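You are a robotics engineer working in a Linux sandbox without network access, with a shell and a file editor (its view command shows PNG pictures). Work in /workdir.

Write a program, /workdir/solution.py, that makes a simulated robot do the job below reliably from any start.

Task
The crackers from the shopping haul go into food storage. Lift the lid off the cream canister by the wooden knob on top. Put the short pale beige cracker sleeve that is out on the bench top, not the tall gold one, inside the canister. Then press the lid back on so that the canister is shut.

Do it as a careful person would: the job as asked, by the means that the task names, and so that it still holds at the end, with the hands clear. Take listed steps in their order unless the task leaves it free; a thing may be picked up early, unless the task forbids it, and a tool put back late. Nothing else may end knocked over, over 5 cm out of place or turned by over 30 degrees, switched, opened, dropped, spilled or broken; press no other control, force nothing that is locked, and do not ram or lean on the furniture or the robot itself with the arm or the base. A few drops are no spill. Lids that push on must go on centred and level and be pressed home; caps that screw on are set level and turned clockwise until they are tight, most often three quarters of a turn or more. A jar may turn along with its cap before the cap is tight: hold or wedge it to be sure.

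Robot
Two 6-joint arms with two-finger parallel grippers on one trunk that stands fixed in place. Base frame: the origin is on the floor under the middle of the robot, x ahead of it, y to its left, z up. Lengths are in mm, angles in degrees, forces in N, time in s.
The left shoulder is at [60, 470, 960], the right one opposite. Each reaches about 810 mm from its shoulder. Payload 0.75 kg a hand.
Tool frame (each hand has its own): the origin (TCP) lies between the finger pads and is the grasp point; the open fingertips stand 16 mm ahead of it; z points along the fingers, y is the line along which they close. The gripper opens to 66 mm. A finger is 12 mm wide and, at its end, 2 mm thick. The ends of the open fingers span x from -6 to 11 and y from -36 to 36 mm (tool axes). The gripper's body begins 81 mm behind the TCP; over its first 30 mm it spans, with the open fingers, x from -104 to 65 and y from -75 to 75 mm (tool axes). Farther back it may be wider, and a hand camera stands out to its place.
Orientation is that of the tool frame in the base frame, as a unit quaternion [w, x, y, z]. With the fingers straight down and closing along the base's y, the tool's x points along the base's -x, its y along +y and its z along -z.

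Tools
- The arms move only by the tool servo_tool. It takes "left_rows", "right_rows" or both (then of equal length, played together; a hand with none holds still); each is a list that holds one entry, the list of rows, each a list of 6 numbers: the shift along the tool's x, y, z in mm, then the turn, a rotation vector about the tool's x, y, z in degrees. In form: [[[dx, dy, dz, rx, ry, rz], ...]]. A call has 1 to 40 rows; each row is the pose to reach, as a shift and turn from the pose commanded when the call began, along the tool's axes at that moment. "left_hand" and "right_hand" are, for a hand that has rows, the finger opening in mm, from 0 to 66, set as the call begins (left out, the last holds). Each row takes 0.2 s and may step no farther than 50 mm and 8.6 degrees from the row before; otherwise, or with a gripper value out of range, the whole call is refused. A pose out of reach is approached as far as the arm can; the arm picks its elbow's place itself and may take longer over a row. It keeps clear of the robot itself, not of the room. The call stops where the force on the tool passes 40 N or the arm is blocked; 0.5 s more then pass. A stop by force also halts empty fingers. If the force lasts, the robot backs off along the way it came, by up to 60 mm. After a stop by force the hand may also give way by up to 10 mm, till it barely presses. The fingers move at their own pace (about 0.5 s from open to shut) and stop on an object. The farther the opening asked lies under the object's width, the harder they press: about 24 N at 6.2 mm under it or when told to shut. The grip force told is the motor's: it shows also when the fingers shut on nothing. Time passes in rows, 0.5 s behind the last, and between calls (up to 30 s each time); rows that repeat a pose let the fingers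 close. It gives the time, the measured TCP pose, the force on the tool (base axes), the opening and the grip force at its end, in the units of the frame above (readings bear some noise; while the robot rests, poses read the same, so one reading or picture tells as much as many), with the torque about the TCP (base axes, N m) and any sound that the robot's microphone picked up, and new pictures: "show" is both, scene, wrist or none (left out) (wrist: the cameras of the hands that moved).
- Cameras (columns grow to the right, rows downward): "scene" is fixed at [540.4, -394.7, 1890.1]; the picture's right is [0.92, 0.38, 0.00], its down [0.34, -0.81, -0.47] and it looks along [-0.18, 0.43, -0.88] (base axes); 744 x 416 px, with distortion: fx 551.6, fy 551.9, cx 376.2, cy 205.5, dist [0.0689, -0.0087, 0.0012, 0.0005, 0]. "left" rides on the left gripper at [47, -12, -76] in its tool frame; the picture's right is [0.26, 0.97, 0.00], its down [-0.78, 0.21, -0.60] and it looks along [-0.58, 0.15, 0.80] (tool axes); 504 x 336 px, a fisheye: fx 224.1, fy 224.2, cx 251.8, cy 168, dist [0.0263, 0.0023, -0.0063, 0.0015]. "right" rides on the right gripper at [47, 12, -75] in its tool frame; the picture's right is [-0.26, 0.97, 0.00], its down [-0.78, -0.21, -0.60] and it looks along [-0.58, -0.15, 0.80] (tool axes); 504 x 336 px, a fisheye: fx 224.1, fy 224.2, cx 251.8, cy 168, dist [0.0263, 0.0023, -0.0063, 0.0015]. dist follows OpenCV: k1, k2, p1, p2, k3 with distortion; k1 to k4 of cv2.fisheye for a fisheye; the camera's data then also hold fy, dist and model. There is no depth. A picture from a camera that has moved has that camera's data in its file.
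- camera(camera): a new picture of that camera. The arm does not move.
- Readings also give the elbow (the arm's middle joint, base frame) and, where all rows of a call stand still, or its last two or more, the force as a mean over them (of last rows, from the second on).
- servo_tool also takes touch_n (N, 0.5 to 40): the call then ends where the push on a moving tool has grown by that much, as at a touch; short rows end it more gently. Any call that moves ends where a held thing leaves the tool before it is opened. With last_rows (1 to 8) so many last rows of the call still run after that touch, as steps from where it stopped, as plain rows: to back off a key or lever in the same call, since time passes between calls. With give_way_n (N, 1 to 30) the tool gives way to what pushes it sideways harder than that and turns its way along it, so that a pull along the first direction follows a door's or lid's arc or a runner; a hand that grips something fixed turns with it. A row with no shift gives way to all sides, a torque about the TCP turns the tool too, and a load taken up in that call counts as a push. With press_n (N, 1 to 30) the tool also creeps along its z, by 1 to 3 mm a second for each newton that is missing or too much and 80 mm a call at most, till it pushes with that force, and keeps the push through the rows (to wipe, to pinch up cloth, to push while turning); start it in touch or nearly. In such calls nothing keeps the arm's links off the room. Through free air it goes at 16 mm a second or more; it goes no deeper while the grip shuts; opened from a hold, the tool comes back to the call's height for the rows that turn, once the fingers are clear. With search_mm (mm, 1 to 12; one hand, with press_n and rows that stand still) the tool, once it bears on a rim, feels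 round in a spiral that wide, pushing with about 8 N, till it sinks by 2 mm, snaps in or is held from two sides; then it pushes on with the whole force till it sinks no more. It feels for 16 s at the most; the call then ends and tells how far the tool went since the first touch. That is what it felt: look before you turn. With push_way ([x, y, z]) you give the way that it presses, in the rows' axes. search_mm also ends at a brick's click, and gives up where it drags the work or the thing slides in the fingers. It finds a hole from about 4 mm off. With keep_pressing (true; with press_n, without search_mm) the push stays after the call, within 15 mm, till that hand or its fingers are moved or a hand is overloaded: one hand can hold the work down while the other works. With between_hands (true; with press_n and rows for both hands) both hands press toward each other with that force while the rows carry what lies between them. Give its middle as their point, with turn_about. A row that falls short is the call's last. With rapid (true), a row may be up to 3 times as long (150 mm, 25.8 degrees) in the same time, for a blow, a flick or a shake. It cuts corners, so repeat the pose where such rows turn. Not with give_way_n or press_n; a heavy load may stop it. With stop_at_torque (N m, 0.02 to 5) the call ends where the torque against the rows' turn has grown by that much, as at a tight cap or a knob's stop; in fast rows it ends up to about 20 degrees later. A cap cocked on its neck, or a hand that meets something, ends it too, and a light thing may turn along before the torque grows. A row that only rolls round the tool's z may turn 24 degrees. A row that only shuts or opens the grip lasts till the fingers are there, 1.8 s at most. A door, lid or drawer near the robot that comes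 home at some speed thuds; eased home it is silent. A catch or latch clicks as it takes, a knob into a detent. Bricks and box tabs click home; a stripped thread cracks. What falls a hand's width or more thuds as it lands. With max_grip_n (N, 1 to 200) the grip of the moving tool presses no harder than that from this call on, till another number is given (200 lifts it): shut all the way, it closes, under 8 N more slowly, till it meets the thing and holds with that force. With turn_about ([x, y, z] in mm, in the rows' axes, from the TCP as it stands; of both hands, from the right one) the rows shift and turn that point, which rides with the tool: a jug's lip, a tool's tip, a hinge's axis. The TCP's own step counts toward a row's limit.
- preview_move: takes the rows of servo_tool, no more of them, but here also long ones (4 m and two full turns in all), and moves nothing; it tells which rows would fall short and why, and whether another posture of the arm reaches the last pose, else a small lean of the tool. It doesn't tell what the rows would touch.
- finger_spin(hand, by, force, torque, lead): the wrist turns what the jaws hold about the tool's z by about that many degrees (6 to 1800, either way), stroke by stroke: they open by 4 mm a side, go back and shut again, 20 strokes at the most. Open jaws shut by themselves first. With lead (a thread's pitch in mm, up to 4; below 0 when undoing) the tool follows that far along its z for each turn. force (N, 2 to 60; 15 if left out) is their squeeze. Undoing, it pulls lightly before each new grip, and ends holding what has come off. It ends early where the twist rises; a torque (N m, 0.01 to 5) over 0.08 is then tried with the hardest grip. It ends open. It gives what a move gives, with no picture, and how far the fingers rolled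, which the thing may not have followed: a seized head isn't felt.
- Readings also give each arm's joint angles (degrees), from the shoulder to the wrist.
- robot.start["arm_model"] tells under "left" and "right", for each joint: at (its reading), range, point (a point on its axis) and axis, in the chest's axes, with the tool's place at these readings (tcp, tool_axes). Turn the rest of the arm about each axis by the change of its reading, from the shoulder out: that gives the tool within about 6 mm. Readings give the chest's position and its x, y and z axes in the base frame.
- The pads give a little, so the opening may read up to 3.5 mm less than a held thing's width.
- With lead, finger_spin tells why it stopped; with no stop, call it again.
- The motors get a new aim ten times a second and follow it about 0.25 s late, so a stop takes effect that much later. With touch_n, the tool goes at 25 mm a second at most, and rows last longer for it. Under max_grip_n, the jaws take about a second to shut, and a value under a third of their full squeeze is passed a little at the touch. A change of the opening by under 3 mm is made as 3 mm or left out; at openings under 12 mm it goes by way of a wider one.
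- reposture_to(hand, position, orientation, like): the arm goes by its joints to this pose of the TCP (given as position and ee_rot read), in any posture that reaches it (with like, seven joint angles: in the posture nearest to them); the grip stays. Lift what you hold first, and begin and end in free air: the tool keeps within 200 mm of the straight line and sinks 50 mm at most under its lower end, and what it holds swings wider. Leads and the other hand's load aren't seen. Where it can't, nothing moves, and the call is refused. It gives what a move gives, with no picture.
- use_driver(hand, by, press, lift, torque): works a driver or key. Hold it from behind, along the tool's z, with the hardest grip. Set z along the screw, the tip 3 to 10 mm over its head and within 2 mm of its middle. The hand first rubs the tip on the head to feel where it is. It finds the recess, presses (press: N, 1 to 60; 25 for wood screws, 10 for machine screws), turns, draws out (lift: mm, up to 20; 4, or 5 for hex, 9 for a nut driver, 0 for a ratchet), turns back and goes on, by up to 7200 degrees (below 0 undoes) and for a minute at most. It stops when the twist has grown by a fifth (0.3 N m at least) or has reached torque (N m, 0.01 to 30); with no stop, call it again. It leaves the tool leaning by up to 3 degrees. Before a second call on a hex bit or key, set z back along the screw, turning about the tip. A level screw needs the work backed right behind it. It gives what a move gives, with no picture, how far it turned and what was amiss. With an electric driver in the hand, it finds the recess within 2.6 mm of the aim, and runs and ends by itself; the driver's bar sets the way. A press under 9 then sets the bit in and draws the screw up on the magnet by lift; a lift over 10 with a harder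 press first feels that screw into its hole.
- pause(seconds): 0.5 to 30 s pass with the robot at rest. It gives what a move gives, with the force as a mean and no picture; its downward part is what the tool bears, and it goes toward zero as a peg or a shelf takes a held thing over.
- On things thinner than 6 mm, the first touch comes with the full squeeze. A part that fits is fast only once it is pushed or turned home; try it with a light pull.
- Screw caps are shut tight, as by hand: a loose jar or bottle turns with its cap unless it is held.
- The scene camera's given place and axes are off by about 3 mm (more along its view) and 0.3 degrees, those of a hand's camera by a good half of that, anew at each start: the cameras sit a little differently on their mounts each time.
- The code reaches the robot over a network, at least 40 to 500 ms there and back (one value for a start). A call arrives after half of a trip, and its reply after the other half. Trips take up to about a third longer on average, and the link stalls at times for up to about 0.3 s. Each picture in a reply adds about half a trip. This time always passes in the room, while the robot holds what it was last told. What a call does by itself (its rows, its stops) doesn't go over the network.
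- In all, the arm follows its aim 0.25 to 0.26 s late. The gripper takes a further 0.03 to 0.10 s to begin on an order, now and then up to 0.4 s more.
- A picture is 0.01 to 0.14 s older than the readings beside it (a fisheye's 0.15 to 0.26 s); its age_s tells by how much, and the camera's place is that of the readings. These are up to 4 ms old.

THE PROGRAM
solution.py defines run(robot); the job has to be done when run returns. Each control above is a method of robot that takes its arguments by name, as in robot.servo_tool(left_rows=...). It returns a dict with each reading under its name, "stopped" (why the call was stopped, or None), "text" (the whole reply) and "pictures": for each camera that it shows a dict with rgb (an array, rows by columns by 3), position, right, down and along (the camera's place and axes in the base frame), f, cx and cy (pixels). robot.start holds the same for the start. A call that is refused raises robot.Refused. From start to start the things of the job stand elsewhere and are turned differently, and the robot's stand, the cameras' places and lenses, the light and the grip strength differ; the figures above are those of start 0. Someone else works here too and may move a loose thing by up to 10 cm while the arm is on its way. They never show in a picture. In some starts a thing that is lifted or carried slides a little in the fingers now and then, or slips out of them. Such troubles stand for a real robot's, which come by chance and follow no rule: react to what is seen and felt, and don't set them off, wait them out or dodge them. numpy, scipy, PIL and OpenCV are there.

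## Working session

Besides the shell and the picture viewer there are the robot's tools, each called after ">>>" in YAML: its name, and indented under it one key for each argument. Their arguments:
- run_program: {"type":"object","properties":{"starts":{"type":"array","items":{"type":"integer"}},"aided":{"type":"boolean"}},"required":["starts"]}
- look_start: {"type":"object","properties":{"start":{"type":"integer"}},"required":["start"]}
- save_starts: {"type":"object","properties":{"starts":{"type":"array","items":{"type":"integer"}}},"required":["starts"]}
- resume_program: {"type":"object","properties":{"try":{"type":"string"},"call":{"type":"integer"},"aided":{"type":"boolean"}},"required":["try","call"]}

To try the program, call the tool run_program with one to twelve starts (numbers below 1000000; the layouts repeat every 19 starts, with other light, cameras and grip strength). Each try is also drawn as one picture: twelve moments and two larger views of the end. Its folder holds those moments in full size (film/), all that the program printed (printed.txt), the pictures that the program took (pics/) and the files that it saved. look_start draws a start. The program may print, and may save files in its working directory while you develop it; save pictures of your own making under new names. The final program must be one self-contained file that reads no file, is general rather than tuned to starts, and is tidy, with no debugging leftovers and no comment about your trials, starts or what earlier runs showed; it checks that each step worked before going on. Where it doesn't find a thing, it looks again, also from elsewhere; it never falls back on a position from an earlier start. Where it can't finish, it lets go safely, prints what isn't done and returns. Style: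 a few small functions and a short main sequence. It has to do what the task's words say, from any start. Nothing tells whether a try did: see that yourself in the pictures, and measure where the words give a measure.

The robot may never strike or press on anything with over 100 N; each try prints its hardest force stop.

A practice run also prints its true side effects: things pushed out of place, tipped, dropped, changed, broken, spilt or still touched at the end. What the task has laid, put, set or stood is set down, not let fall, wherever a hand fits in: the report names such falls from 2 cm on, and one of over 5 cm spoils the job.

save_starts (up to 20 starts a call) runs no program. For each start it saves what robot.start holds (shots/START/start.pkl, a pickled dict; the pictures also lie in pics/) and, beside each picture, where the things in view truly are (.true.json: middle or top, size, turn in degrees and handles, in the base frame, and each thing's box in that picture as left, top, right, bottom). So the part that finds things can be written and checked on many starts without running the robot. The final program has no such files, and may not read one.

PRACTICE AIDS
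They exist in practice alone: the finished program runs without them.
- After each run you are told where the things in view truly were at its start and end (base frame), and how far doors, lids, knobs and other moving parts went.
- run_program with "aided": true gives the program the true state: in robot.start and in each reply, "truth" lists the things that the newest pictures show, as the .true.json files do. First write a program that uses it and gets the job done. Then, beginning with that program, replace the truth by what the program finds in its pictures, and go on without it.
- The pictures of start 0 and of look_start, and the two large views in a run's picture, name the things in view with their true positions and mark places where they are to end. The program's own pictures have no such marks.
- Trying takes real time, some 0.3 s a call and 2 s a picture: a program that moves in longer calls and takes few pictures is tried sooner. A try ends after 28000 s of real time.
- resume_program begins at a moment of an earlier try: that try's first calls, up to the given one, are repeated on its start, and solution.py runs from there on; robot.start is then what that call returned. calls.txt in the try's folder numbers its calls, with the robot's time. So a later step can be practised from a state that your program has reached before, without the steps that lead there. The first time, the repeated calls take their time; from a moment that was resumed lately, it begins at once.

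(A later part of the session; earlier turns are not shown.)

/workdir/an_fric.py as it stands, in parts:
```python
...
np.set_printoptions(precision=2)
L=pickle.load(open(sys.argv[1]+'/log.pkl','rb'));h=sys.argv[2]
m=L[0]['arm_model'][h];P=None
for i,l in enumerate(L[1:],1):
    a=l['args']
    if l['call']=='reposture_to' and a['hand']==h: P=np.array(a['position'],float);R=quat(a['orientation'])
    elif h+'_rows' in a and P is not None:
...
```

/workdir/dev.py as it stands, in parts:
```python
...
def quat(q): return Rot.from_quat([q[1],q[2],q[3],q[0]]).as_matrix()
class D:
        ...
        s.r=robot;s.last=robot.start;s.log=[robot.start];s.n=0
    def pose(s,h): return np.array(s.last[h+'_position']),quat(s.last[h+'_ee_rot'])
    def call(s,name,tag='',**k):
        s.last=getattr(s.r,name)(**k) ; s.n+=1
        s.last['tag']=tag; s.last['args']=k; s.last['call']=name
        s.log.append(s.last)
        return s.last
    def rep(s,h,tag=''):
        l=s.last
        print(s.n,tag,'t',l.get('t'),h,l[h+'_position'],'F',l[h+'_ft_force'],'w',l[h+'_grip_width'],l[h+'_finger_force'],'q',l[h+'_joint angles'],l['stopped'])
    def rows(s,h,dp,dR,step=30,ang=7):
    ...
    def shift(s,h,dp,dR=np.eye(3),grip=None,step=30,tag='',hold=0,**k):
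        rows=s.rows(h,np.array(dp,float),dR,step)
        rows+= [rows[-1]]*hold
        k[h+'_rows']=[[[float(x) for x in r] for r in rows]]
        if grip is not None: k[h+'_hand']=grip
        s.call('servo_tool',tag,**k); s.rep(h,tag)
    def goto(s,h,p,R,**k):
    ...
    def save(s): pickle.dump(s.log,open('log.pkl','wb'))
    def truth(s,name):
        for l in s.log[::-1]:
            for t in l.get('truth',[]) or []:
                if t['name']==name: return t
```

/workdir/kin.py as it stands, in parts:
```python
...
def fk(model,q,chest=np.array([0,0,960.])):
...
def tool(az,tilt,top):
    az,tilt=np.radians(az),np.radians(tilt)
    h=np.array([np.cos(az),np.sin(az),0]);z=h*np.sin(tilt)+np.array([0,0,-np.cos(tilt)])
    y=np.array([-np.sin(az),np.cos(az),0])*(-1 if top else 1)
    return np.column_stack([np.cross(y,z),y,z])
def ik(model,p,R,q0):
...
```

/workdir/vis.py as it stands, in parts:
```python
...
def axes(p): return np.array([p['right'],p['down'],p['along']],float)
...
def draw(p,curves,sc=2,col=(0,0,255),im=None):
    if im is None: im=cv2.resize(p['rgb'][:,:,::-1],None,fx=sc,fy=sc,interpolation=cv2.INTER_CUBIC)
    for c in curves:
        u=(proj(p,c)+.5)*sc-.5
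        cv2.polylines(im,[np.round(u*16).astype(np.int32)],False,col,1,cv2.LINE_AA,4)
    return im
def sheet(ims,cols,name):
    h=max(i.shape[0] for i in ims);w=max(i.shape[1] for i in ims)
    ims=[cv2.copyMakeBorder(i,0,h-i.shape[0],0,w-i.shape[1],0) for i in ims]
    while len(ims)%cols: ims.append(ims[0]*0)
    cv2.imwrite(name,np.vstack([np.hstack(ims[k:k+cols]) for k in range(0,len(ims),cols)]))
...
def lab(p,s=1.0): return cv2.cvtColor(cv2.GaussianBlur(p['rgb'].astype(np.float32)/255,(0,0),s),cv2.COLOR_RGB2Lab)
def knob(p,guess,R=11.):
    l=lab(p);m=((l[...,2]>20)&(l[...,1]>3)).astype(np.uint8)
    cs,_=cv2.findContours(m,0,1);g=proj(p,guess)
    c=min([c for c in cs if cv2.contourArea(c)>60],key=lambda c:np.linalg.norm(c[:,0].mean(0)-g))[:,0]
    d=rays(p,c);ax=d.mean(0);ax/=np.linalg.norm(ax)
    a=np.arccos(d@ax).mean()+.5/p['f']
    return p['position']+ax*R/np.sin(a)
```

```bash
cd /workdir; cat > solution.py <<'EOF'
import sys; sys.path.insert(0,'/workdir')
from dev import *
from vis import *
def run(robot):
    d=D(robot)
    c=np.array(d.truth('lid')['handles'][0])
    rng=np.random.default_rng(int(c[0]-c[1]))
    cmd={}
    def go(h,P,R,**k):
        P0,R0=cmd[h]
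        a=R0.T@(P-P0);b=np.degrees(Rot.from_matrix(R0.T@R).as_rotvec())
        n=int(max(1,np.ceil(np.linalg.norm(a)/20),np.ceil(np.linalg.norm(b)/5)))
        rows=[[float(x) for x in (*(a*i/n),*(b*i/n))] for i in range(1,n+1)]
        rows+=[rows[-1]]*2
        d.call('servo_tool',**{h+'_rows':[rows]},**k);cmd[h]=P,R
        if d.last['stopped']: d.rep(h)
    def rep(h,P,R,q0):
        q,e=ik(robot.start['arm_model'][h],np.array(P,float),R,q0)
        qq=Rot.from_matrix(R).as_quat()
        d.call('reposture_to',hand=h,position=list(P),orientation=[qq[3],*qq[:3]],like=list(q)); d.rep(h);cmd[h]=np.array(P,float),R
    try:
        rep('left',[300,470,1180],tool(0,0,False),[0,-20,0,90,0,110,0])
        h='right'
        rad=np.degrees(np.arctan2(c[1]+470,c[0]-60))
        R=tool(rad+15,38,True)
        rep(h,[330,-250,1150],R,[40,20,0,60,0,70,170])
        for i in range(14):
            go(h,c+[-10,0,90]+rng.uniform(-1,1,3)*[25,40,20],Rot.from_rotvec(rng.normal(0,.03,3)).as_matrix()@R,show='wrist')
        p=c+[-30,-200,80];rad=np.degrees(np.arctan2(p[1]+470,p[0]-60));R=tool(rad+15,25,True)
        go(h,p,R)
        for i in range(14):
            go(h,p+[0,0,-110]+rng.uniform(-1,1,3)*[25,25,30],Rot.from_rotvec(rng.normal(0,.03,3)).as_matrix()@R)
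        go(h,p,R)
        h='left'
        s=np.array(d.truth('chicken cracker sleeve')['centre'])
        R=tool(0,25,False)
        go(h,s+[-70,0,250],R)
        for i in range(14):
            go(h,s+[-60,0,170]+rng.uniform(-1,1,3)*[25,20,25],Rot.from_rotvec(rng.normal(0,.03,3)).as_matrix()@R,show='wrist')
    finally:
        d.save()
EOF
```

```text
(no output)
```

>>> run_program:
  starts: [0,3,6]
  aided: true

```text
start 0: the program ran to its end; ended at 85 s after 47 calls; force stops 0; side effects: none; picture: runs/005_start0/film.png
truly, at the start (base frame, mm): canister middle [501.0, -45.0, 927.0], turned -90.0 degrees; chicken cracker sleeve middle [481.0, 155.0, 920.0], turned -90.0 degrees; lid middle [501.0, -45.0, 1003.0], turned -90.0 degrees; butter cracker sleeve middle [491.0, 325.0, 959.0], turned -90.0 degrees
truly, at the end (base frame, mm): canister middle [501.0, -45.0, 927.0], turned -90.0 degrees; chicken cracker sleeve middle [481.0, 155.0, 920.0], turned -90.0 degrees; lid middle [501.0, -45.0, 1003.0], turned -90.0 degrees; butter cracker sleeve middle [491.0, 325.0, 959.0], turned -90.0 degrees; bench scale tare button middle [664.0, -205.0, 879.0], slid to -0.0 (shut 0.0, open 2.0); clip middle [712.0, -265.0, 928.0], turned to 0.0 degrees (shut 0.0, open 100.0); large food tub lid middle [720.0, -410.0, 936.0], turned -87.0 degrees; ink pad lid middle [683.0, 175.0, 876.0], turned to -0.0 degrees (shut 0.0, open 180.0); large food tub middle [720.0, -410.0, 899.0], turned -87.0 degrees; ink pad middle [684.0, 175.0, 865.0], turned -90.0 degrees; bench scale middle [750.0, -150.0, 869.0], turned -90.0 degrees; coin middle [670.0, 290.0, 861.0], turned 60.0 degrees; coin middle [705.0, 265.0, 861.0], turned 110.0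 degrees; stock card middle [725.0, 40.0, 860.0], turned -93.0 degrees; coin middle [740.0, 290.0, 861.0], turned 160.0 degrees; lid middle [900.0, -330.0, 1027.0], turned -90.0 degrees
truly, parts that move: clip turns from 0 (shut) to 100 (open) degrees: 0 at the start, 0 to 0 on the way, 0 at the end; ink pad lid turns from 0 (shut) to 180 (open) degrees: -0 at the start, -0 to -0 on the way, -0 at the end; print key slides from 0 (shut) to 3 (open) mm: -0 at the start, -0 to -0 on the way, -0 at the end; bench scale tare button slides from 0 (shut) to 2 (open) mm: -0 at the start, -0 to -0 on the way, -0 at the end
1  t 2.0 left [304.3, 468.9, 1175.6] F [12.1, -1.4, 12.6] w 66.0 0.1 q [0.0, -16.9, 0.0, 85.2, 0.3, 113.0, 0.0] None
2  t 4.7 right [334.2, -250.1, 1140.9] F [10.7, 4.2, 7.9] w 66.0 0.1 q [28.7, -21.1, 0.0, 103.3, 19.5, 66.8, 147.0] None

start 3: the program ran to its end; ended at 77 s after 47 calls; force stops 0; side effects: none; picture: runs/005_start3/film.png
truly, at the start (base frame, mm): canister middle [551.0, -95.0, 927.0], turned -90.0 degrees; chicken cracker sleeve middle [531.0, 105.0, 920.0], turned -90.0 degrees; lid middle [551.0, -95.0, 1003.0], turned -90.0 degrees; butter cracker sleeve middle [541.0, 275.0, 959.0], turned -90.0 degrees
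truly, at the end (base frame, mm): canister middle [551.0, -95.0, 927.0], turned -90.0 degrees; chicken cracker sleeve middle [531.0, 105.0, 920.0], turned -90.0 degrees; butter cracker sleeve middle [541.0, 275.0, 959.0], turned -90.0 degrees; lid middle [551.0, -95.0, 1003.0], turned -90.0 degrees; bench scale tare button middle [714.0, -255.0, 879.0], slid to -0.0 (shut 0.0, open 2.0); clip middle [762.0, -315.0, 928.0], turned to 0.0 degrees (shut 0.0, open 100.0); ink pad lid middle [733.0, 125.0, 876.0], turned to -0.0 degrees (shut 0.0, open 180.0); ink pad middle [734.0, 125.0, 865.0], turned -90.0 degrees; coin middle [720.0, 240.0, 861.0], turned 60.0 degrees; large food tub lid middle [770.0, -460.0, 936.0], turned -87.0 degrees; coin middle [755.0, 215.0, 861.0], turned 110.0 degrees; large food tub middle [770.0, -460.0, 899.0], turned -87.0 degrees; bench scale middle [800.0, -200.0, 869.0], turned -90.0 degrees; coin middle [790.0, 240.0, 861.0], turned 160.0 degrees; stock card middle [775.0, -10.0, 860.0], turned -93.0 degrees
truly, parts that move: bench scale tare button slides from 0 (shut) to 2 (open) mm: -0 at the start, -0 to -0 on the way, -0 at the end; clip turns from 0 (shut) to 100 (open) degrees: 0 at the start, 0 to 0 on the way, 0 at the end; ink pad lid turns from 0 (shut) to 180 (open) degrees: -0 at the start, -0 to -0 on the way, -0 at the end; cash key slides from 0 (shut) to 3 (open) mm: -0 at the start, -0 to -0 on the way, -0 at the end
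1  t 0.8 left [300.5, 470.1, 1178.8] F [2.6, 0.0, 6.8] w 66.0 0.1 q [0.0, -17.9, 0.0, 85.4, 0.1, 112.9, -0.2] None
2  t 3.0 right [332.8, -248.0, 1141.4] F [9.5, 6.8, 8.9] w 66.0 0.1 q [32.5, -22.2, 0.0, 104.1, 13.0, 64.2, 157.5] None

start 6: the program ran to its end; ended at 84 s after 47 calls; force stops 0; side effects: none; picture: runs/005_start6/film.png
truly, at the start (base frame, mm): canister middle [401.0, -145.0, 927.0], turned -90.0 degrees; chicken cracker sleeve middle [381.0, 55.0, 920.0], turned -90.0 degrees; lid middle [401.0, -145.0, 1003.0], turned -90.0 degrees; butter cracker sleeve middle [391.0, 225.0, 959.0], turned -90.0 degrees; flap middle [578.0, 657.0, 1072.0], turned to -0.0 degrees (shut 0.0, open 170.0); butter cracker box middle [578.0, 657.0, 966.0], turned 84.0 degrees; flap middle [668.0, 627.0, 1050.0], turned to -0.0 degrees (shut 0.0, open 170.0); bench scale tare button middle [564.0, -305.0, 879.0], slid to -0.0 (shut 0.0, open 2.0); cash drawer middle [417.0, 420.0, 749.0], slid to 0.0 (shut 0.0, open 270.0); clip middle [612.0, -365.0, 928.0], turned to 0.0 degrees (shut 0.0, open 100.0)
truly, at the end (base frame, mm): canister middle [401.0, -145.0, 927.0], turned -90.0 degrees; chicken cracker sleeve middle [381.0, 55.0, 920.0], turned -90.0 degrees; lid middle [401.0, -145.0, 1003.0], turned -90.0 degrees; butter cracker sleeve middle [391.0, 225.0, 959.0], turned -90.0 degrees; bench scale tare button middle [564.0, -305.0, 879.0], slid to -0.0 (shut 0.0, open 2.0); clip middle [612.0, -365.0, 928.0], turned to 0.0 degrees (shut 0.0, open 100.0); large food tub lid middle [620.0, -510.0, 936.0], turned -87.0 degrees; ink pad lid middle [583.0, 75.0, 876.0], turned to -0.0 degrees (shut 0.0, open 180.0); large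 food tub middle [620.0, -510.0, 899.0], turned -87.0 degrees; ink pad middle [584.0, 75.0, 865.0], turned -90.0 degrees; bench scale middle [650.0, -250.0, 869.0], turned -90.0 degrees; coin middle [570.0, 190.0, 861.0], turned 60.0 degrees; coin middle [605.0, 165.0, 861.0], turned 110.0 degrees; stock card middle [625.0, -60.0, 860.0], turned -93.0 degrees; coin middle [640.0, 190.0, 861.0], turned 160.0 degrees; lid middle [800.0, -430.0, 1027.0], turned -90.0 degrees
truly, parts that move: flap turns from 0 (shut) to 170 (open) degrees: -0 at the start, -0 to -0 on the way, -0 at the end; flap turns from 0 (shut) to 170 (open) degrees: -0 at the start, -0 to -0 on the way, -0 at the end; bench scale tare button slides from 0 (shut) to 2 (open) mm: -0 at the start, -0 to -0 on the way, -0 at the end; cash drawer slides from 0 (shut) to 270 (open) mm: 0 at the start, 0 to 0 on the way, 0 at the end; clip turns from 0 (shut) to 100 (open) degrees: 0 at the start, 0 to 0 on the way, 0 at the end; ink pad lid turns from 0 (shut) to 180 (open) degrees: -0 at the start, -0 to -0 on the way, -0 at the end; cash key slides from 0 (shut) to 3 (open) mm: -0 at the start, -0 to -0 on the way, -0 at the end
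1  t 0.9 left [298.8, 470.1, 1176.1] F [-7.7, 1.0, -11.4] w 66.0 0.0 q [0.1, -18.3, 0.0, 86.4, -0.1, 112.4, 0.1] None
2  t 3.0 right [333.1, -247.6, 1140.8] F [10.8, 5.8, 8.8] w 66.0 0.1 q [29.4, -21.2, 0.0, 103.5, 19.0, 66.3, 147.6] None
```

```bash
cd /workdir; python3 -c "import matplotlib; print(matplotlib.__version__)"; cat > an_fric2.py <<'EOF'
import sys
from dev import *
import cv2
idx=[0,1,3,4,5,6]
rows=[]
for n,run in enumerate(sys.argv[1:]):
  L=pickle.load(open(run+'/log.pkl','rb'))
  for h in ('left','right'):
    m=L[0]['arm_model'][h];P=None;prev=None
    for i,l in enumerate(L[1:],1):
        a=l['args']
        if l['call']=='reposture_to' and a['hand']==h: P=np.array(a['position'],float);R=quat(a['orientation'])
        elif h+'_rows' in a and P is not None:
            r=np.array(a[h+'_rows'][0][-1]);P=P+R@r[:3];R=R@Rot.from_rotvec(np.radians(r[3:])).as_matrix()
        else: continue
        qm=np.array(l[h+'_joint angles'])
        qc,e=ik(m,P,R,qm);q2,e2=ik(m,np.array(l[h+'_position']),quat(l[h+'_ee_rot']),qm)
        if prev is not None:
            _,_,pts=fk(m,q2);tcp=np.array(l[h+'_position'])
            rr=[np.hypot(*(p-pts[1])[:2]) for p in (pts[3],pts[5],tcp)]
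            rows.append([n*2+(h=='right'),*(q2-qc)[idx],*(q2-prev)[idx],*rr,*q2[idx]])
        prev=q2
A=np.array(rows);np.save('fric.npy',A)
def plot(x,y,c,w=500,h=400,t=''):
    im=np.full((h,w,3),255,np.uint8);x0,x1,y0,y1=x.min(),x.max(),y.min(),y.max()
    cols=[(255,0,0),(0,0,255),(0,160,0),(200,0,200),(0,160,200),(0,0,0)]
    f=lambda a,b:(int(10+(a-x0)/(x1-x0)*(w-20)),int(h-10-(b-y0)/(y1-y0)*(h-30)))
    cv2.line(im,f(x0,0),f(x1,0),(180,)*3);cv2.line(im,f(0,y0),f(0,y1),(180,)*3)
    for a,b,k in zip(x,y,c): cv2.circle(im,f(a,b),3,cols[int(k)%6],-1)
    cv2.putText(im,f'{t} x {x0:.1f}..{x1:.1f} y {y0:.2f}..{y1:.2f}',(5,15),0,.5,0);return cv2.copyMakeBorder(im,1,1,1,1,0)
from vis import sheet
ims=[plot(np.clip(A[:,7+j],-6,6),A[:,1+j],A[:,0],t=f'j{j}') for j in range(6)]
ims+=[plot(A[:,15],A[:,2],(A[:,8]>.3)+2*(A[:,8]<-.3),t='sh vs reach'),plot(A[:,15]-A[:,13],A[:,3],(A[:,9]>.3)+2*(A[:,9]<-.3),t='el vs reach'),plot(A[:,15]-A[:,14],A[:,5],(A[:,11]>.3)+2*(A[:,11]<-.3),t='wr vs reach')]
sheet(ims,3,'view/a.png')
EOF
python3 an_fric2.py runs/005_start0 runs/005_start3 runs/005_start6
```

```text
Traceback (most recent call last):
  File "<string>", line 1, in <module>
    import matplotlib; print(matplotlib.__version__)
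    ^^^^^^^^^^^^^^^^^
ModuleNotFoundError: No module named 'matplotlib'
```

View /workdir/view/a.png

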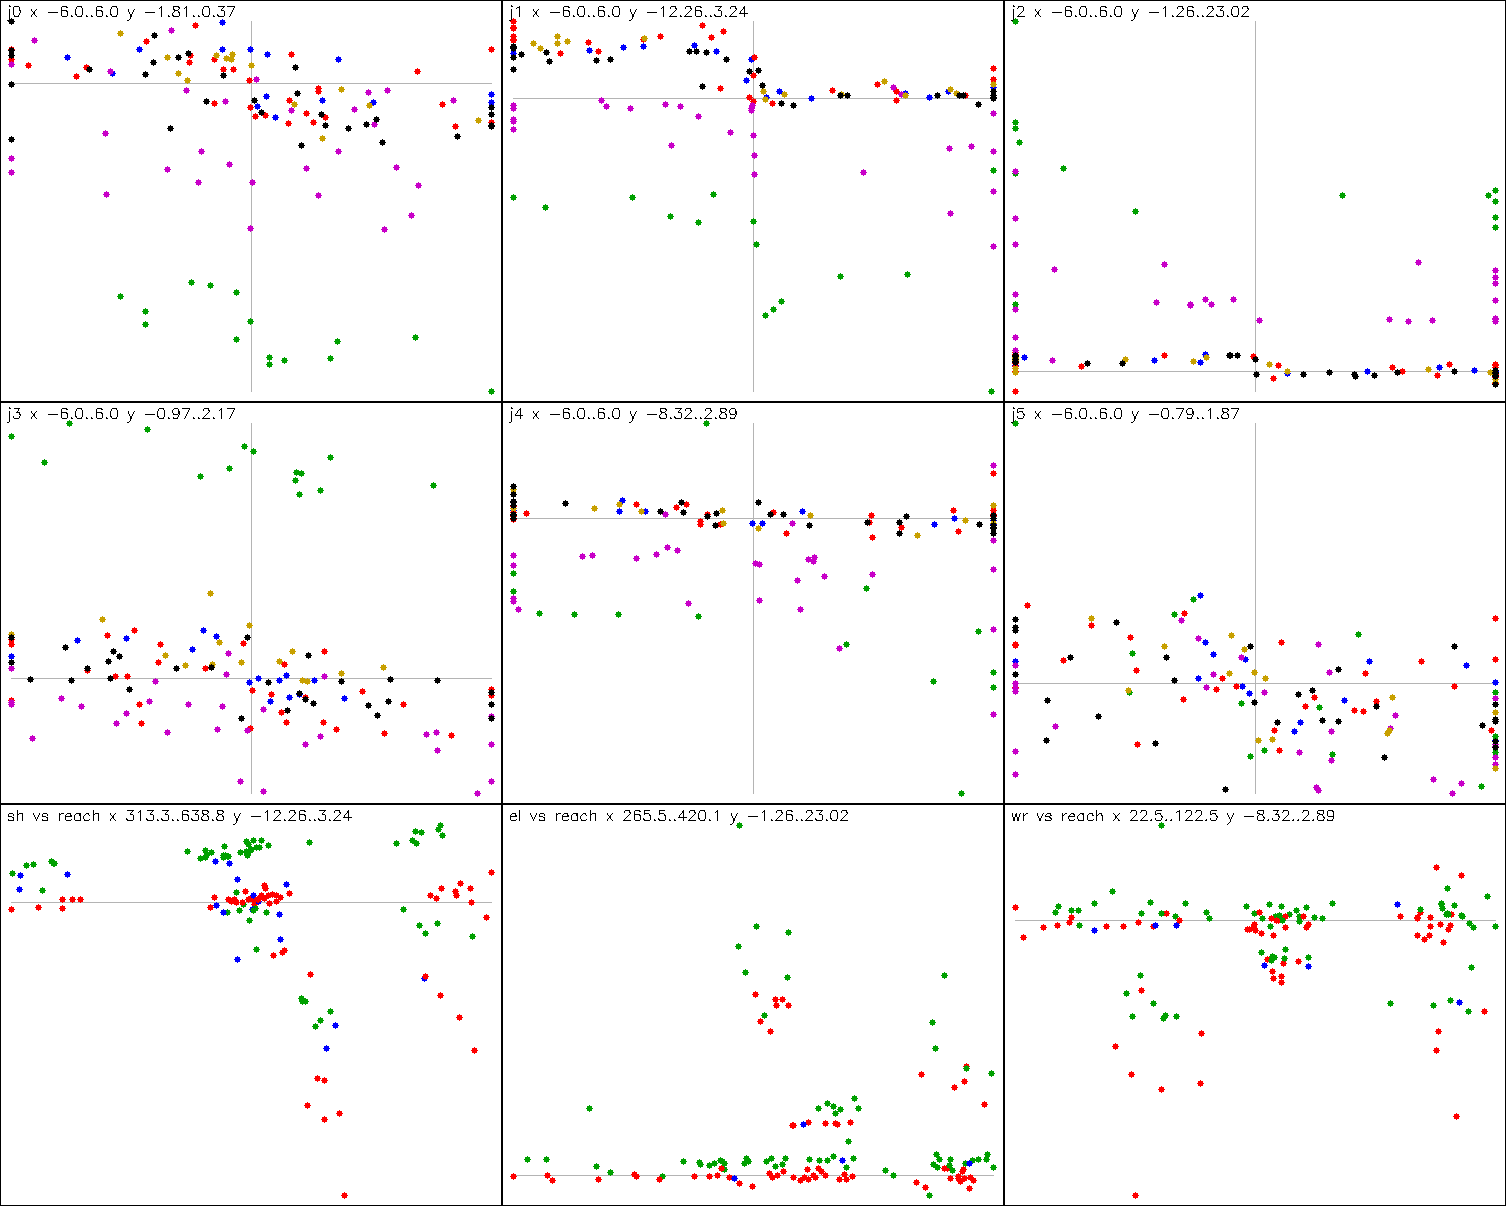

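```bash
cd /workdir; python3 an_fric2.py runs/005_start0 runs/005_start6;  python3 -c "
import pickle
L=pickle.load(open('runs/005_start3/log.pkl','rb'))
for i,l in enumerate(L):
    for x in l['text'].split('\n'):
        if 'reach' in x: print(i,x,l['right_joint angles'],l['left_joint angles'],l['right_ft_force'],l['left_ft_force'])"
```

```text
6 right hand out of reach, approached as far as the arm can: row 2 (row 2: the arm is stretched; short by 13.0 mm and 1.0 degrees) [36.7, 47.8, 0.0, 13.6, 8.7, 85.0, 165.9] [-0.1, -17.8, 0.0, 85.6, 0.1, 112.8, -0.2] [-7.1, -4.7, -2.0] [0.8, -0.1, 2.9]
33 left hand out of reach, approached as far as the arm can: row 19 (row 19: the arm is stretched; short by 11.0 mm and 1.0 degrees) [17.3, 8.7, 0.0, 77.1, 7.4, 71.8, 161.4] [47.4, 36.5, 0.0, 15.7, -18.0, 111.7, 38.3] [-1.6, 0.2, -2.9] [-7.9, 9.7, -6.6]
```

View /workdir/view/a.png

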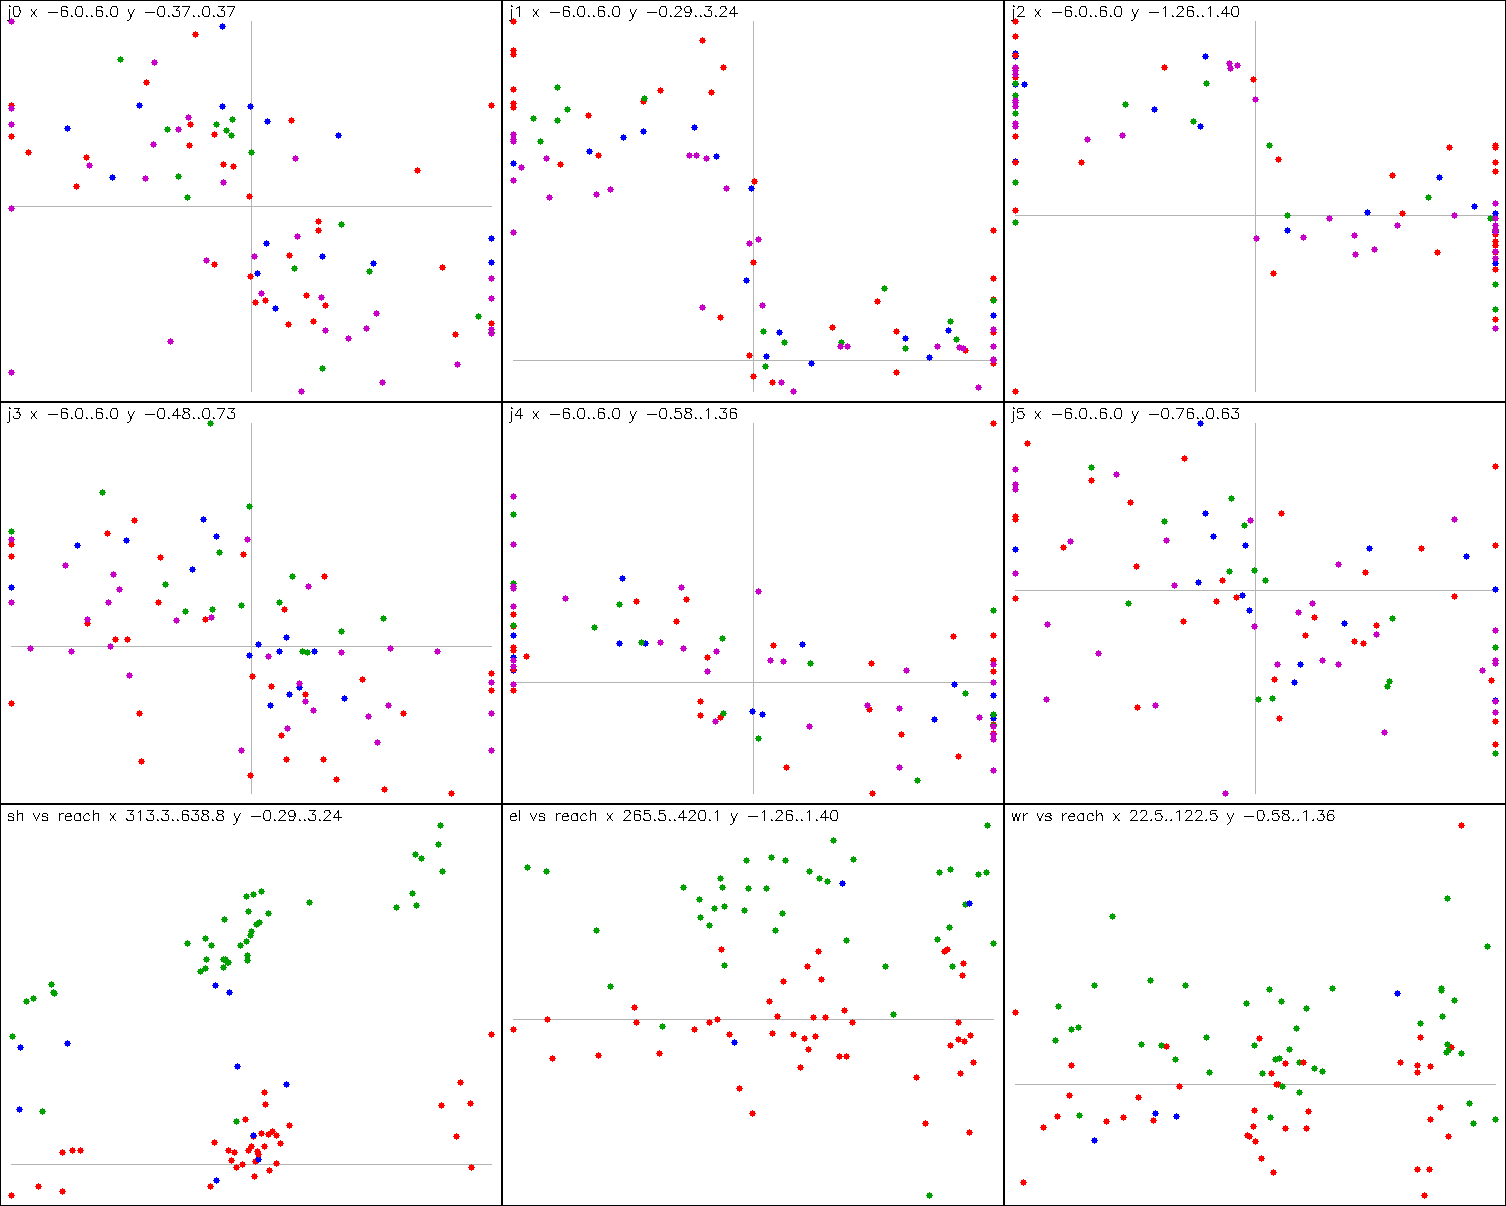

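```bash
cd /workdir; cat > core.py <<'EOF'
import cv2
import numpy as np
from scipy.spatial.transform import Rotation

UP = np.array([0.0, 0.0, 1.0])

def unit(v):
    return v / np.linalg.norm(v, axis=-1, keepdims=True)

def turn(rotvec_deg):
    return Rotation.from_rotvec(rotvec_deg, degrees=True).as_matrix()

def rotvec(matrix):
    return Rotation.from_matrix(matrix).as_rotvec(degrees=True)

def lathe(*rings):
    a = np.linspace(0, 2 * np.pi, 48, endpoint=False)
    return np.vstack([np.c_[r * np.cos(a), r * np.sin(a), np.full(48, z)] for r, z in rings])

def brick(size):
    return np.array([[i, j, k] for i in (-.5, .5) for j in (-.5, .5) for k in (-.5, .5)]) * size

def sample(image, uv):
    flat = uv.reshape(-1, uv.shape[-2], 2).astype(np.float32)
    out = cv2.remap(image, flat, None, cv2.INTER_LINEAR, borderMode=cv2.BORDER_CONSTANT)
    return out.reshape(uv.shape[:-1] + image.shape[2:])

class View:
    def __init__(self, pic):
        self.pic = pic
        self.eye = np.array(pic["position"], float)
        self.axes = np.array([pic["right"], pic["down"], pic["along"]], float)
        rgb = cv2.GaussianBlur(pic["rgb"].astype(np.float32) / 255, (0, 0), 0.9)
        self.lab = cv2.cvtColor(rgb, cv2.COLOR_RGB2Lab)
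        self.feat = self.lab * np.float32([0.4, 1.3, 1.0])
        light = (self.lab[..., 0] > 30).astype(np.uint8)
        self.open = cv2.erode(light, np.ones((7, 7), np.uint8), borderValue=0).astype(np.float32)

    def project(self, points):
        c = (points - self.eye) @ self.axes.T
        k, r = self.pic["dist"], np.hypot(c[..., 0], c[..., 1]) + 1e-9
        if self.pic["model"] == "fisheye":
            t = np.arctan2(r, c[..., 2])
            xy = c[..., :2] * (t * np.polyval([k[3], k[2], k[1], k[0], 1], t * t) / r)[..., None]
        else:
            x, y = c[..., 0] / c[..., 2], c[..., 1] / c[..., 2]
            s = x * x + y * y
            g = np.polyval([k[4], k[1], k[0], 1], np.minimum(s, 1.5))
            xy = np.stack([x * g + 2 * k[2] * x * y + k[3] * (s + 2 * x * x),
                           y * g + 2 * k[3] * x * y + k[2] * (s + 2 * y * y)], -1)
        return xy * [self.pic["f"], self.pic["fy"]] + [self.pic["cx"], self.pic["cy"]]

def silhouette(body, eye, count):
    rays = body - eye
    ahead = unit(rays.mean(0))
    across = np.linalg.svd(ahead[None])[2][1:]
    flat = (rays @ across.T) / (rays @ ahead)[:, None]
    ring = cv2.convexHull(flat.astype(np.float32), returnPoints=False).ravel()
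    ring = np.r_[ring, ring[0]]
    run = np.r_[0, np.cumsum(np.linalg.norm(np.diff(flat[ring], axis=0), axis=1))]
    at = (np.arange(count) + 0.5) * run[-1] / count
    along = lambda s: np.column_stack([np.interp(s, run, body[ring, i], period=run[-1]) for i in range(3)])
    return along(at), along(at + 0.2 * run[-1] / count) - along(at - 0.2 * run[-1] / count)

def edges(view, points, tangents, reach):
    uv = view.project(points)
    normal = unit((view.project(points + 0.1 * unit(tangents)) - uv)[:, ::-1] * [1, -1])
    steps = np.arange(-reach - 1, reach + 1.01, 0.5)
    line = uv[:, None] + steps[:, None] * normal[:, None]
    profile = sample(view.feat, line)
    slope = np.linalg.norm(profile[:, 2:] - profile[:, :-2], axis=2)
    slope *= sample(view.open, line)[:, 1:-1] > 0.99
    peak = (slope[:, 1:-1] >= slope[:, 2:]) & (slope[:, 1:-1] >= slope[:, :-2])
    merit = peak * slope[:, 1:-1] / (slope[:, 1:-1] + 1.0) * (1 - 0.5 * (steps[2:-2] / reach) ** 2)
    best = merit.argmax(1)
    a, b, c = (slope[np.arange(len(uv)), best + i] for i in range(3))
    offset = steps[best + 2] + 0.25 * (c - a) / np.maximum(2 * b - a - c, 1e-6)
    seen = sample(view.open, uv[None])[0] > 0.99
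    strength = np.clip((b - 0.25) / 0.5, 0, 1) * (merit.max(1) > 0) * seen * (np.minimum(a, c) > 0)
    return uv + np.clip(offset, -reach, reach)[:, None] * normal, normal, strength, seen

def fit(view, parts, pos, rot, slack, reaches=(8, 6, 4, 3, 2, 2)):
    """parts: list of (vertices, count)."""
    moved = np.zeros(6)
    for reach in reaches:
        found = [silhouette(body @ rot.T + pos, view.eye, n) for body, n in parts]
        points, tangents = (np.vstack(x) for x in zip(*found))
        target, normal, strength, seen = edges(view, points, tangents, reach)
        miss = ((target - view.project(points)) * normal).sum(1)
        motions = list(np.eye(3)) + [np.cross(np.radians(a), points - pos) for a in np.eye(3)]
        jac = np.column_stack([((view.project(points + 0.1 * m) - view.project(points)) * normal).sum(1) * 10 for m in motions])
        step, prior = np.zeros(6), np.diag(1 / np.square(slack))
        for width in (1.0, 0.6, 0.35, 0.25):
            weight = strength / (1 + ((miss - jac @ step) / (width * reach)) ** 2) ** 2
            step = np.linalg.solve(jac.T * weight @ jac + prior, jac.T * weight @ miss - prior @ moved)
        pos, rot, moved = pos + step[:3], turn(step[3:]) @ rot, moved + step
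    good = strength * (np.abs(miss - jac @ step) < 1.0)
    return pos, rot, good.sum() / max(seen.sum(), 1), seen.mean(), dict(target=target, good=good, seen=seen, miss=miss - jac @ step, normal=normal, points=points)
EOF
cat > an_pose.py <<'EOF'
import sys,pickle
from core import *
from dev import quat
from vis import sheet
import vis
np.set_printoptions(precision=1,suppress=True,linewidth=200)
LID=lathe((56,0),(56,15.5),(55,18),(53,19.5),(8,23))
KNOB=lathe((8,33),(10.5,36),(10.8,39),(10,42),(7,44))
CAN=lathe((51,0),(53,2.5),(53,135))
def show(view,parts,pos,rot,info,sc=2):
    im=vis.draw(view.pic,[],sc)
    for b,n in parts:
        p,_=silhouette(b@rot.T+pos,view.eye,200)
        for u in (view.project(p)+.5)*sc-.5:
            if abs(u).max()<3000: cv2.circle(im,tuple(int(x) for x in np.round(u)),0,(255,0,0),-1)
    if info:
      for u,g,s in zip((info['target']+.5)*sc-.5,info['good'],info['seen']):
        if s: cv2.circle(im,tuple(int(x) for x in np.round(u)),1,(0,200,0) if g>.3 else (0,0,255),-1)
    return im
if __name__=='__main__':
  ims=[]
  for run in sys.argv[1:]:
    L=pickle.load(open(run+'/log.pkl','rb'))
    c=np.array([t for t in L[0]['truth'] if t['name']=='lid'][0]['centre'])-[0,0,22]
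    for i,l in enumerate(L[1:],1):
        if 'right' not in l.get('pictures',{}): continue
        v=View(l['pictures']['right'])
        k=vis.knob(v.pic,c+[0,0,39],10.8)
        parts=[(LID,80),(KNOB,30)]
        pos,rot,sc,seen,info=fit(v,parts,k-[0,0,39],np.eye(3),[10,10,10,4,4,.01],(16,12,8,6,4,3,2,2))
        tcp=np.array(l['right_position'])
        print(i,'tcp',tcp,'q',l['right_joint angles'],'tilt',rotvec(rot)[:2],'perr',tcp+rot.T@(pos-tcp)-c,'score %.2f %.2f'%(sc,seen))
        if i in(3,8): ims.append(show(v,parts,pos,rot,info,1.5))
  sheet(ims,2,'view/a.png')
EOF
python3 an_pose.py runs/005_start0 runs/005_start3 runs/005_start6
```

```text
3 tcp [ 505.3  -45.2 1095.2] q [40.0, 32.9, 0.0, 42.2, 12.2, 70.7, 161.9] tilt [4.3 1.9] perr [ 0.5 -2.7  6.8] score 1.00 1.00
4 tcp [ 488.2  -45.3 1099.9] q [40.9, 31.6, 0.0, 42.7, 12.3, 73.5, 163.4] tilt [3.9 1.7] perr [ 0.1 -2.4  6.7] score 1.00 0.89
5 tcp [ 472.6  -70.4 1091.3] q [41.0, 21.3, 0.0, 61.7, 9.9, 63.0, 161.6] tilt [4.1 1.7] perr [ 1.8 -2.6  5.9] score 0.98 0.95
6 tcp [ 513.9  -39.4 1080.5] q [40.3, 31.5, 0.0, 48.9, 11.3, 61.9, 162.1] tilt [4.3 1.9] perr [ 0.6 -2.9  7.1] score 0.98 0.94
7 tcp [ 477.4  -59.6 1082.9] q [39.9, 24.9, 0.0, 57.8, 15.1, 65.1, 155.2] tilt [4.3 2.1] perr [ 2.3 -3.1  7.4] score 0.96 0.91
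8 tcp [ 510.5  -46.5 1104.3] q [38.3, 37.6, 0.0, 31.9, 15.7, 78.0, 158.0] tilt [4.  1.9] perr [ 0.7 -2.   7.4] score 1.00 1.00
9 tcp [ 493.7  -73.3 1077.7] q [38.7, 24.4, 0.0, 59.6, 12.6, 62.4, 157.1] tilt [4.2 1.6] perr [ 2.2 -2.4  7.1] score 0.99 0.95
10 tcp [ 517.2  -23.9 1088.5] q [40.6, 40.3, 0.0, 31.0, 12.6, 73.4, 162.1] tilt [4.1 2.1] perr [-0.  -2.5  7.2] score 0.99 1.00
11 tcp [ 498.4  -53.8 1094.2] q [39.0, 31.2, 0.0, 45.0, 14.4, 71.6, 159.0] tilt [4.1 1.9] perr [ 1.2 -2.3  7.1] score 0.99 0.95
12 tcp [ 508.4  -34.4 1083. ] q [40.7, 40.1, 0.0, 30.6, 11.1, 78.2, 161.7] tilt [3.9 1.6] perr [-0.  -1.9  6.8] score 0.97 1.00
13 tcp [ 495.9  -70.  1097.4] q [38.1, 26.1, 0.0, 53.3, 14.4, 66.9, 157.0] tilt [4.4 1.7] perr [ 1.5 -2.6  7.1] score 0.98 0.96
14 tcp [ 500.3  -54.7 1094.6] q [39.1, 29.2, 0.0, 49.0, 14.1, 67.4, 157.7] tilt [4.4 2.3] perr [ 1.4 -3.   7.1] score 0.98 0.99
15 tcp [ 478.7  -32.1 1096.7] q [44.2, 28.4, 0.0, 49.8, 7.1, 66.0, 167.1] tilt [4.3 1.7] perr [-0.5 -3.4  6.4] score 0.97 0.86
16 tcp [ 471.3  -49.6 1090.1] q [42.8, 25.7, 0.0, 54.5, 9.2, 66.9, 165.3] tilt [4.2 1.9] perr [ 1.  -3.2  6.4] score 0.98 0.90
3 tcp [ 536.5 -108.6 1081.8] q [33.5, 25.9, 0.0, 56.9, 12.4, 62.0, 159.5] tilt [-0.1 -2.2] perr [-4.3  2.6 -3.4] score 1.00 0.91
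4 tcp [ 542.3 -109.9 1110.1] q [31.5, 29.6, 0.0, 45.5, 16.8, 70.9, 158.0] tilt [-0. -2.] perr [-3.7  2.5 -4. ] score 0.99 0.90
5 tcp [ 536.7  -81.8 1100.4] q [36.6, 33.1, 0.0, 40.6, 8.3, 71.8, 164.3] tilt [ 0.1 -1.9] perr [-3.2  2.2 -3.2] score 0.97 0.85
6 tcp [ 551.1  -66.1 1096.7] q [36.7, 47.8, 0.0, 13.6, 8.7, 85.0, 165.9] tilt [ 0.6 -2.4] perr [-1.7  4.2  1.8] score 0.99 0.82
7 tcp [ 542.4 -122.5 1072.1] q [31.3, 29.0, 0.0, 52.2, 14.3, 68.9, 157.5] tilt [-0.3 -2.2] perr [-4.6  2.8 -3. ] score 0.95 0.93
8 tcp [ 555.7 -101.8 1086. ] q [33.9, 33.8, 0.0, 42.0, 9.0, 70.7, 164.0] tilt [-0.2 -1.9] perr [-4.   2.8 -3.6] score 0.98 0.95
9 tcp [ 544.7  -73.7 1073.9] q [37.3, 33.4, 0.0, 45.6, 6.8, 65.3, 164.4] tilt [ 0.1 -1.9] perr [-4.   2.3 -2.5] score 0.99 0.83
10 tcp [ 539.1 -125.7 1077.7] q [31.1, 25.3, 0.0, 58.2, 15.3, 63.6, 156.5] tilt [-0.4 -1.9] perr [-3.9  3.1 -3.5] score 0.99 0.95
11 tcp [ 529.  -105.5 1090.9] q [34.2, 25.3, 0.0, 56.1, 12.2, 63.5, 161.0] tilt [-0.2 -2.1] perr [-4.1  2.8 -3.5] score 1.00 0.89
12 tcp [ 542.3  -68.5 1084.5] q [37.1, 35.6, 0.0, 39.7, 8.9, 69.8, 166.1] tilt [ 0.2 -1.9] perr [-4.   1.9 -3. ] score 1.00 0.80
13 tcp [ 532.6  -96.4 1077.6] q [33.7, 27.5, 0.0, 55.3, 16.0, 62.9, 161.2] tilt [ 0.2 -1.9] perr [-3.8  2.3 -3.4] score 0.95 0.87
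14 tcp [ 534.6 -137.  1072.9] q [30.0, 20.8, 0.0, 67.6, 17.8, 56.2, 152.5] tilt [-0.9 -2. ] perr [-4.1  3.2 -3. ] score 0.95 0.93
15 tcp [ 532.9 -110.2 1079.1] q [32.2, 23.6, 0.0, 62.5, 18.3, 57.6, 154.0] tilt [-0.2 -1.9] perr [-4.1  2.4 -3.6] score 1.00 0.90
16 tcp [ 553.9 -121.4 1099.7] q [31.5, 30.3, 0.0, 45.5, 11.9, 70.6, 159.0] tilt [-0.2 -1.7] perr [-3.5  2.3 -3.4] score 0.99 0.95
3 tcp [ 402.  -147.  1097.8] q [38.2, -0.1, 0.0, 90.2, 14.7, 56.6, 156.7] tilt [ 0.4 -1.5] perr [ 0.7  4.3 -2.9] score 0.99 0.95
4 tcp [ 384.3 -147.9 1106.8] q [39.3, -1.7, 0.0, 89.8, 14.5, 60.3, 158.8] tilt [ 0.1 -1.7] perr [ 0.7  4.5 -3.5] score 0.99 0.88
5 tcp [ 372.6 -170.4 1103.7] q [39.5, -7.6, 0.0, 97.6, 11.4, 55.7, 158.7] tilt [ 0.1 -1.7] perr [ 1.6  4.9 -2.4] score 0.97 0.93
6 tcp [ 413.7 -140.6 1082.1] q [38.4, 0.7, 0.0, 93.4, 14.8, 49.2, 156.2] tilt [ 0.6 -1.7] perr [-0.5  4.2 -2.1] score 1.00 0.95
7 tcp [ 376.  -161.2 1098.3] q [37.6, -5.1, 0.0, 96.0, 17.9, 57.1, 150.0] tilt [-0.1 -1.6] perr [ 1.2  4.  -3.4] score 0.99 0.90
8 tcp [ 408.2 -148.2 1107.5] q [35.9, 1.6, 0.0, 86.3, 19.0, 60.9, 150.0] tilt [ 0.1 -1.2] perr [ 1.4  4.3 -3.9] score 1.00 0.95
9 tcp [ 392.2 -173.7 1093.5] q [36.1, -5.1, 0.0, 97.0, 15.5, 54.6, 151.7] tilt [-0.2 -1.8] perr [ 1.3  4.6 -2.6] score 1.00 1.00
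10 tcp [ 414.2 -126.2 1088.3] q [39.1, 3.6, 0.0, 88.1, 15.8, 53.7, 155.1] tilt [ 0.4 -1.5] perr [-0.5  4.5 -2.8] score 1.00 0.95
11 tcp [ 396.6 -156.  1108.7] q [36.6, -1.6, 0.0, 90.1, 17.5, 59.3, 152.7] tilt [ 0.  -1.5] perr [ 0.9  4.8 -3.8] score 0.99 0.91
12 tcp [ 406.9 -137.6 1086.2] q [39.0, 3.6, 0.0, 86.7, 13.5, 59.4, 155.7] tilt [ 0.1 -1.6] perr [ 0.1  5.1 -3.4] score 1.00 0.93
13 tcp [ 395.3 -171.5 1111.4] q [35.0, -4.5, 0.0, 93.3, 18.1, 57.7, 150.6] tilt [-0.3 -1.6] perr [ 1.5  5.2 -3.5] score 0.99 0.95
14 tcp [ 398.1 -156.5 1096. ] q [36.8, -2.1, 0.0, 93.3, 17.1, 55.4, 152.1] tilt [ 0.1 -1.4] perr [ 1.   4.6 -3.3] score 0.99 0.95
15 tcp [ 375.5 -134.5 1105.9] q [44.1, -3.2, 0.0, 92.6, 7.6, 54.6, 165.9] tilt [ 0.5 -1.7] perr [-0.   4.9 -2. ] score 1.00 0.85
16 tcp [ 371.4 -150.7 1104.2] q [41.7, -4.6, 0.0, 93.9, 10.8, 57.4, 162.3] tilt [ 0.3 -1.6] perr [ 1.   4.4 -2.7] score 1.00 0.89
```

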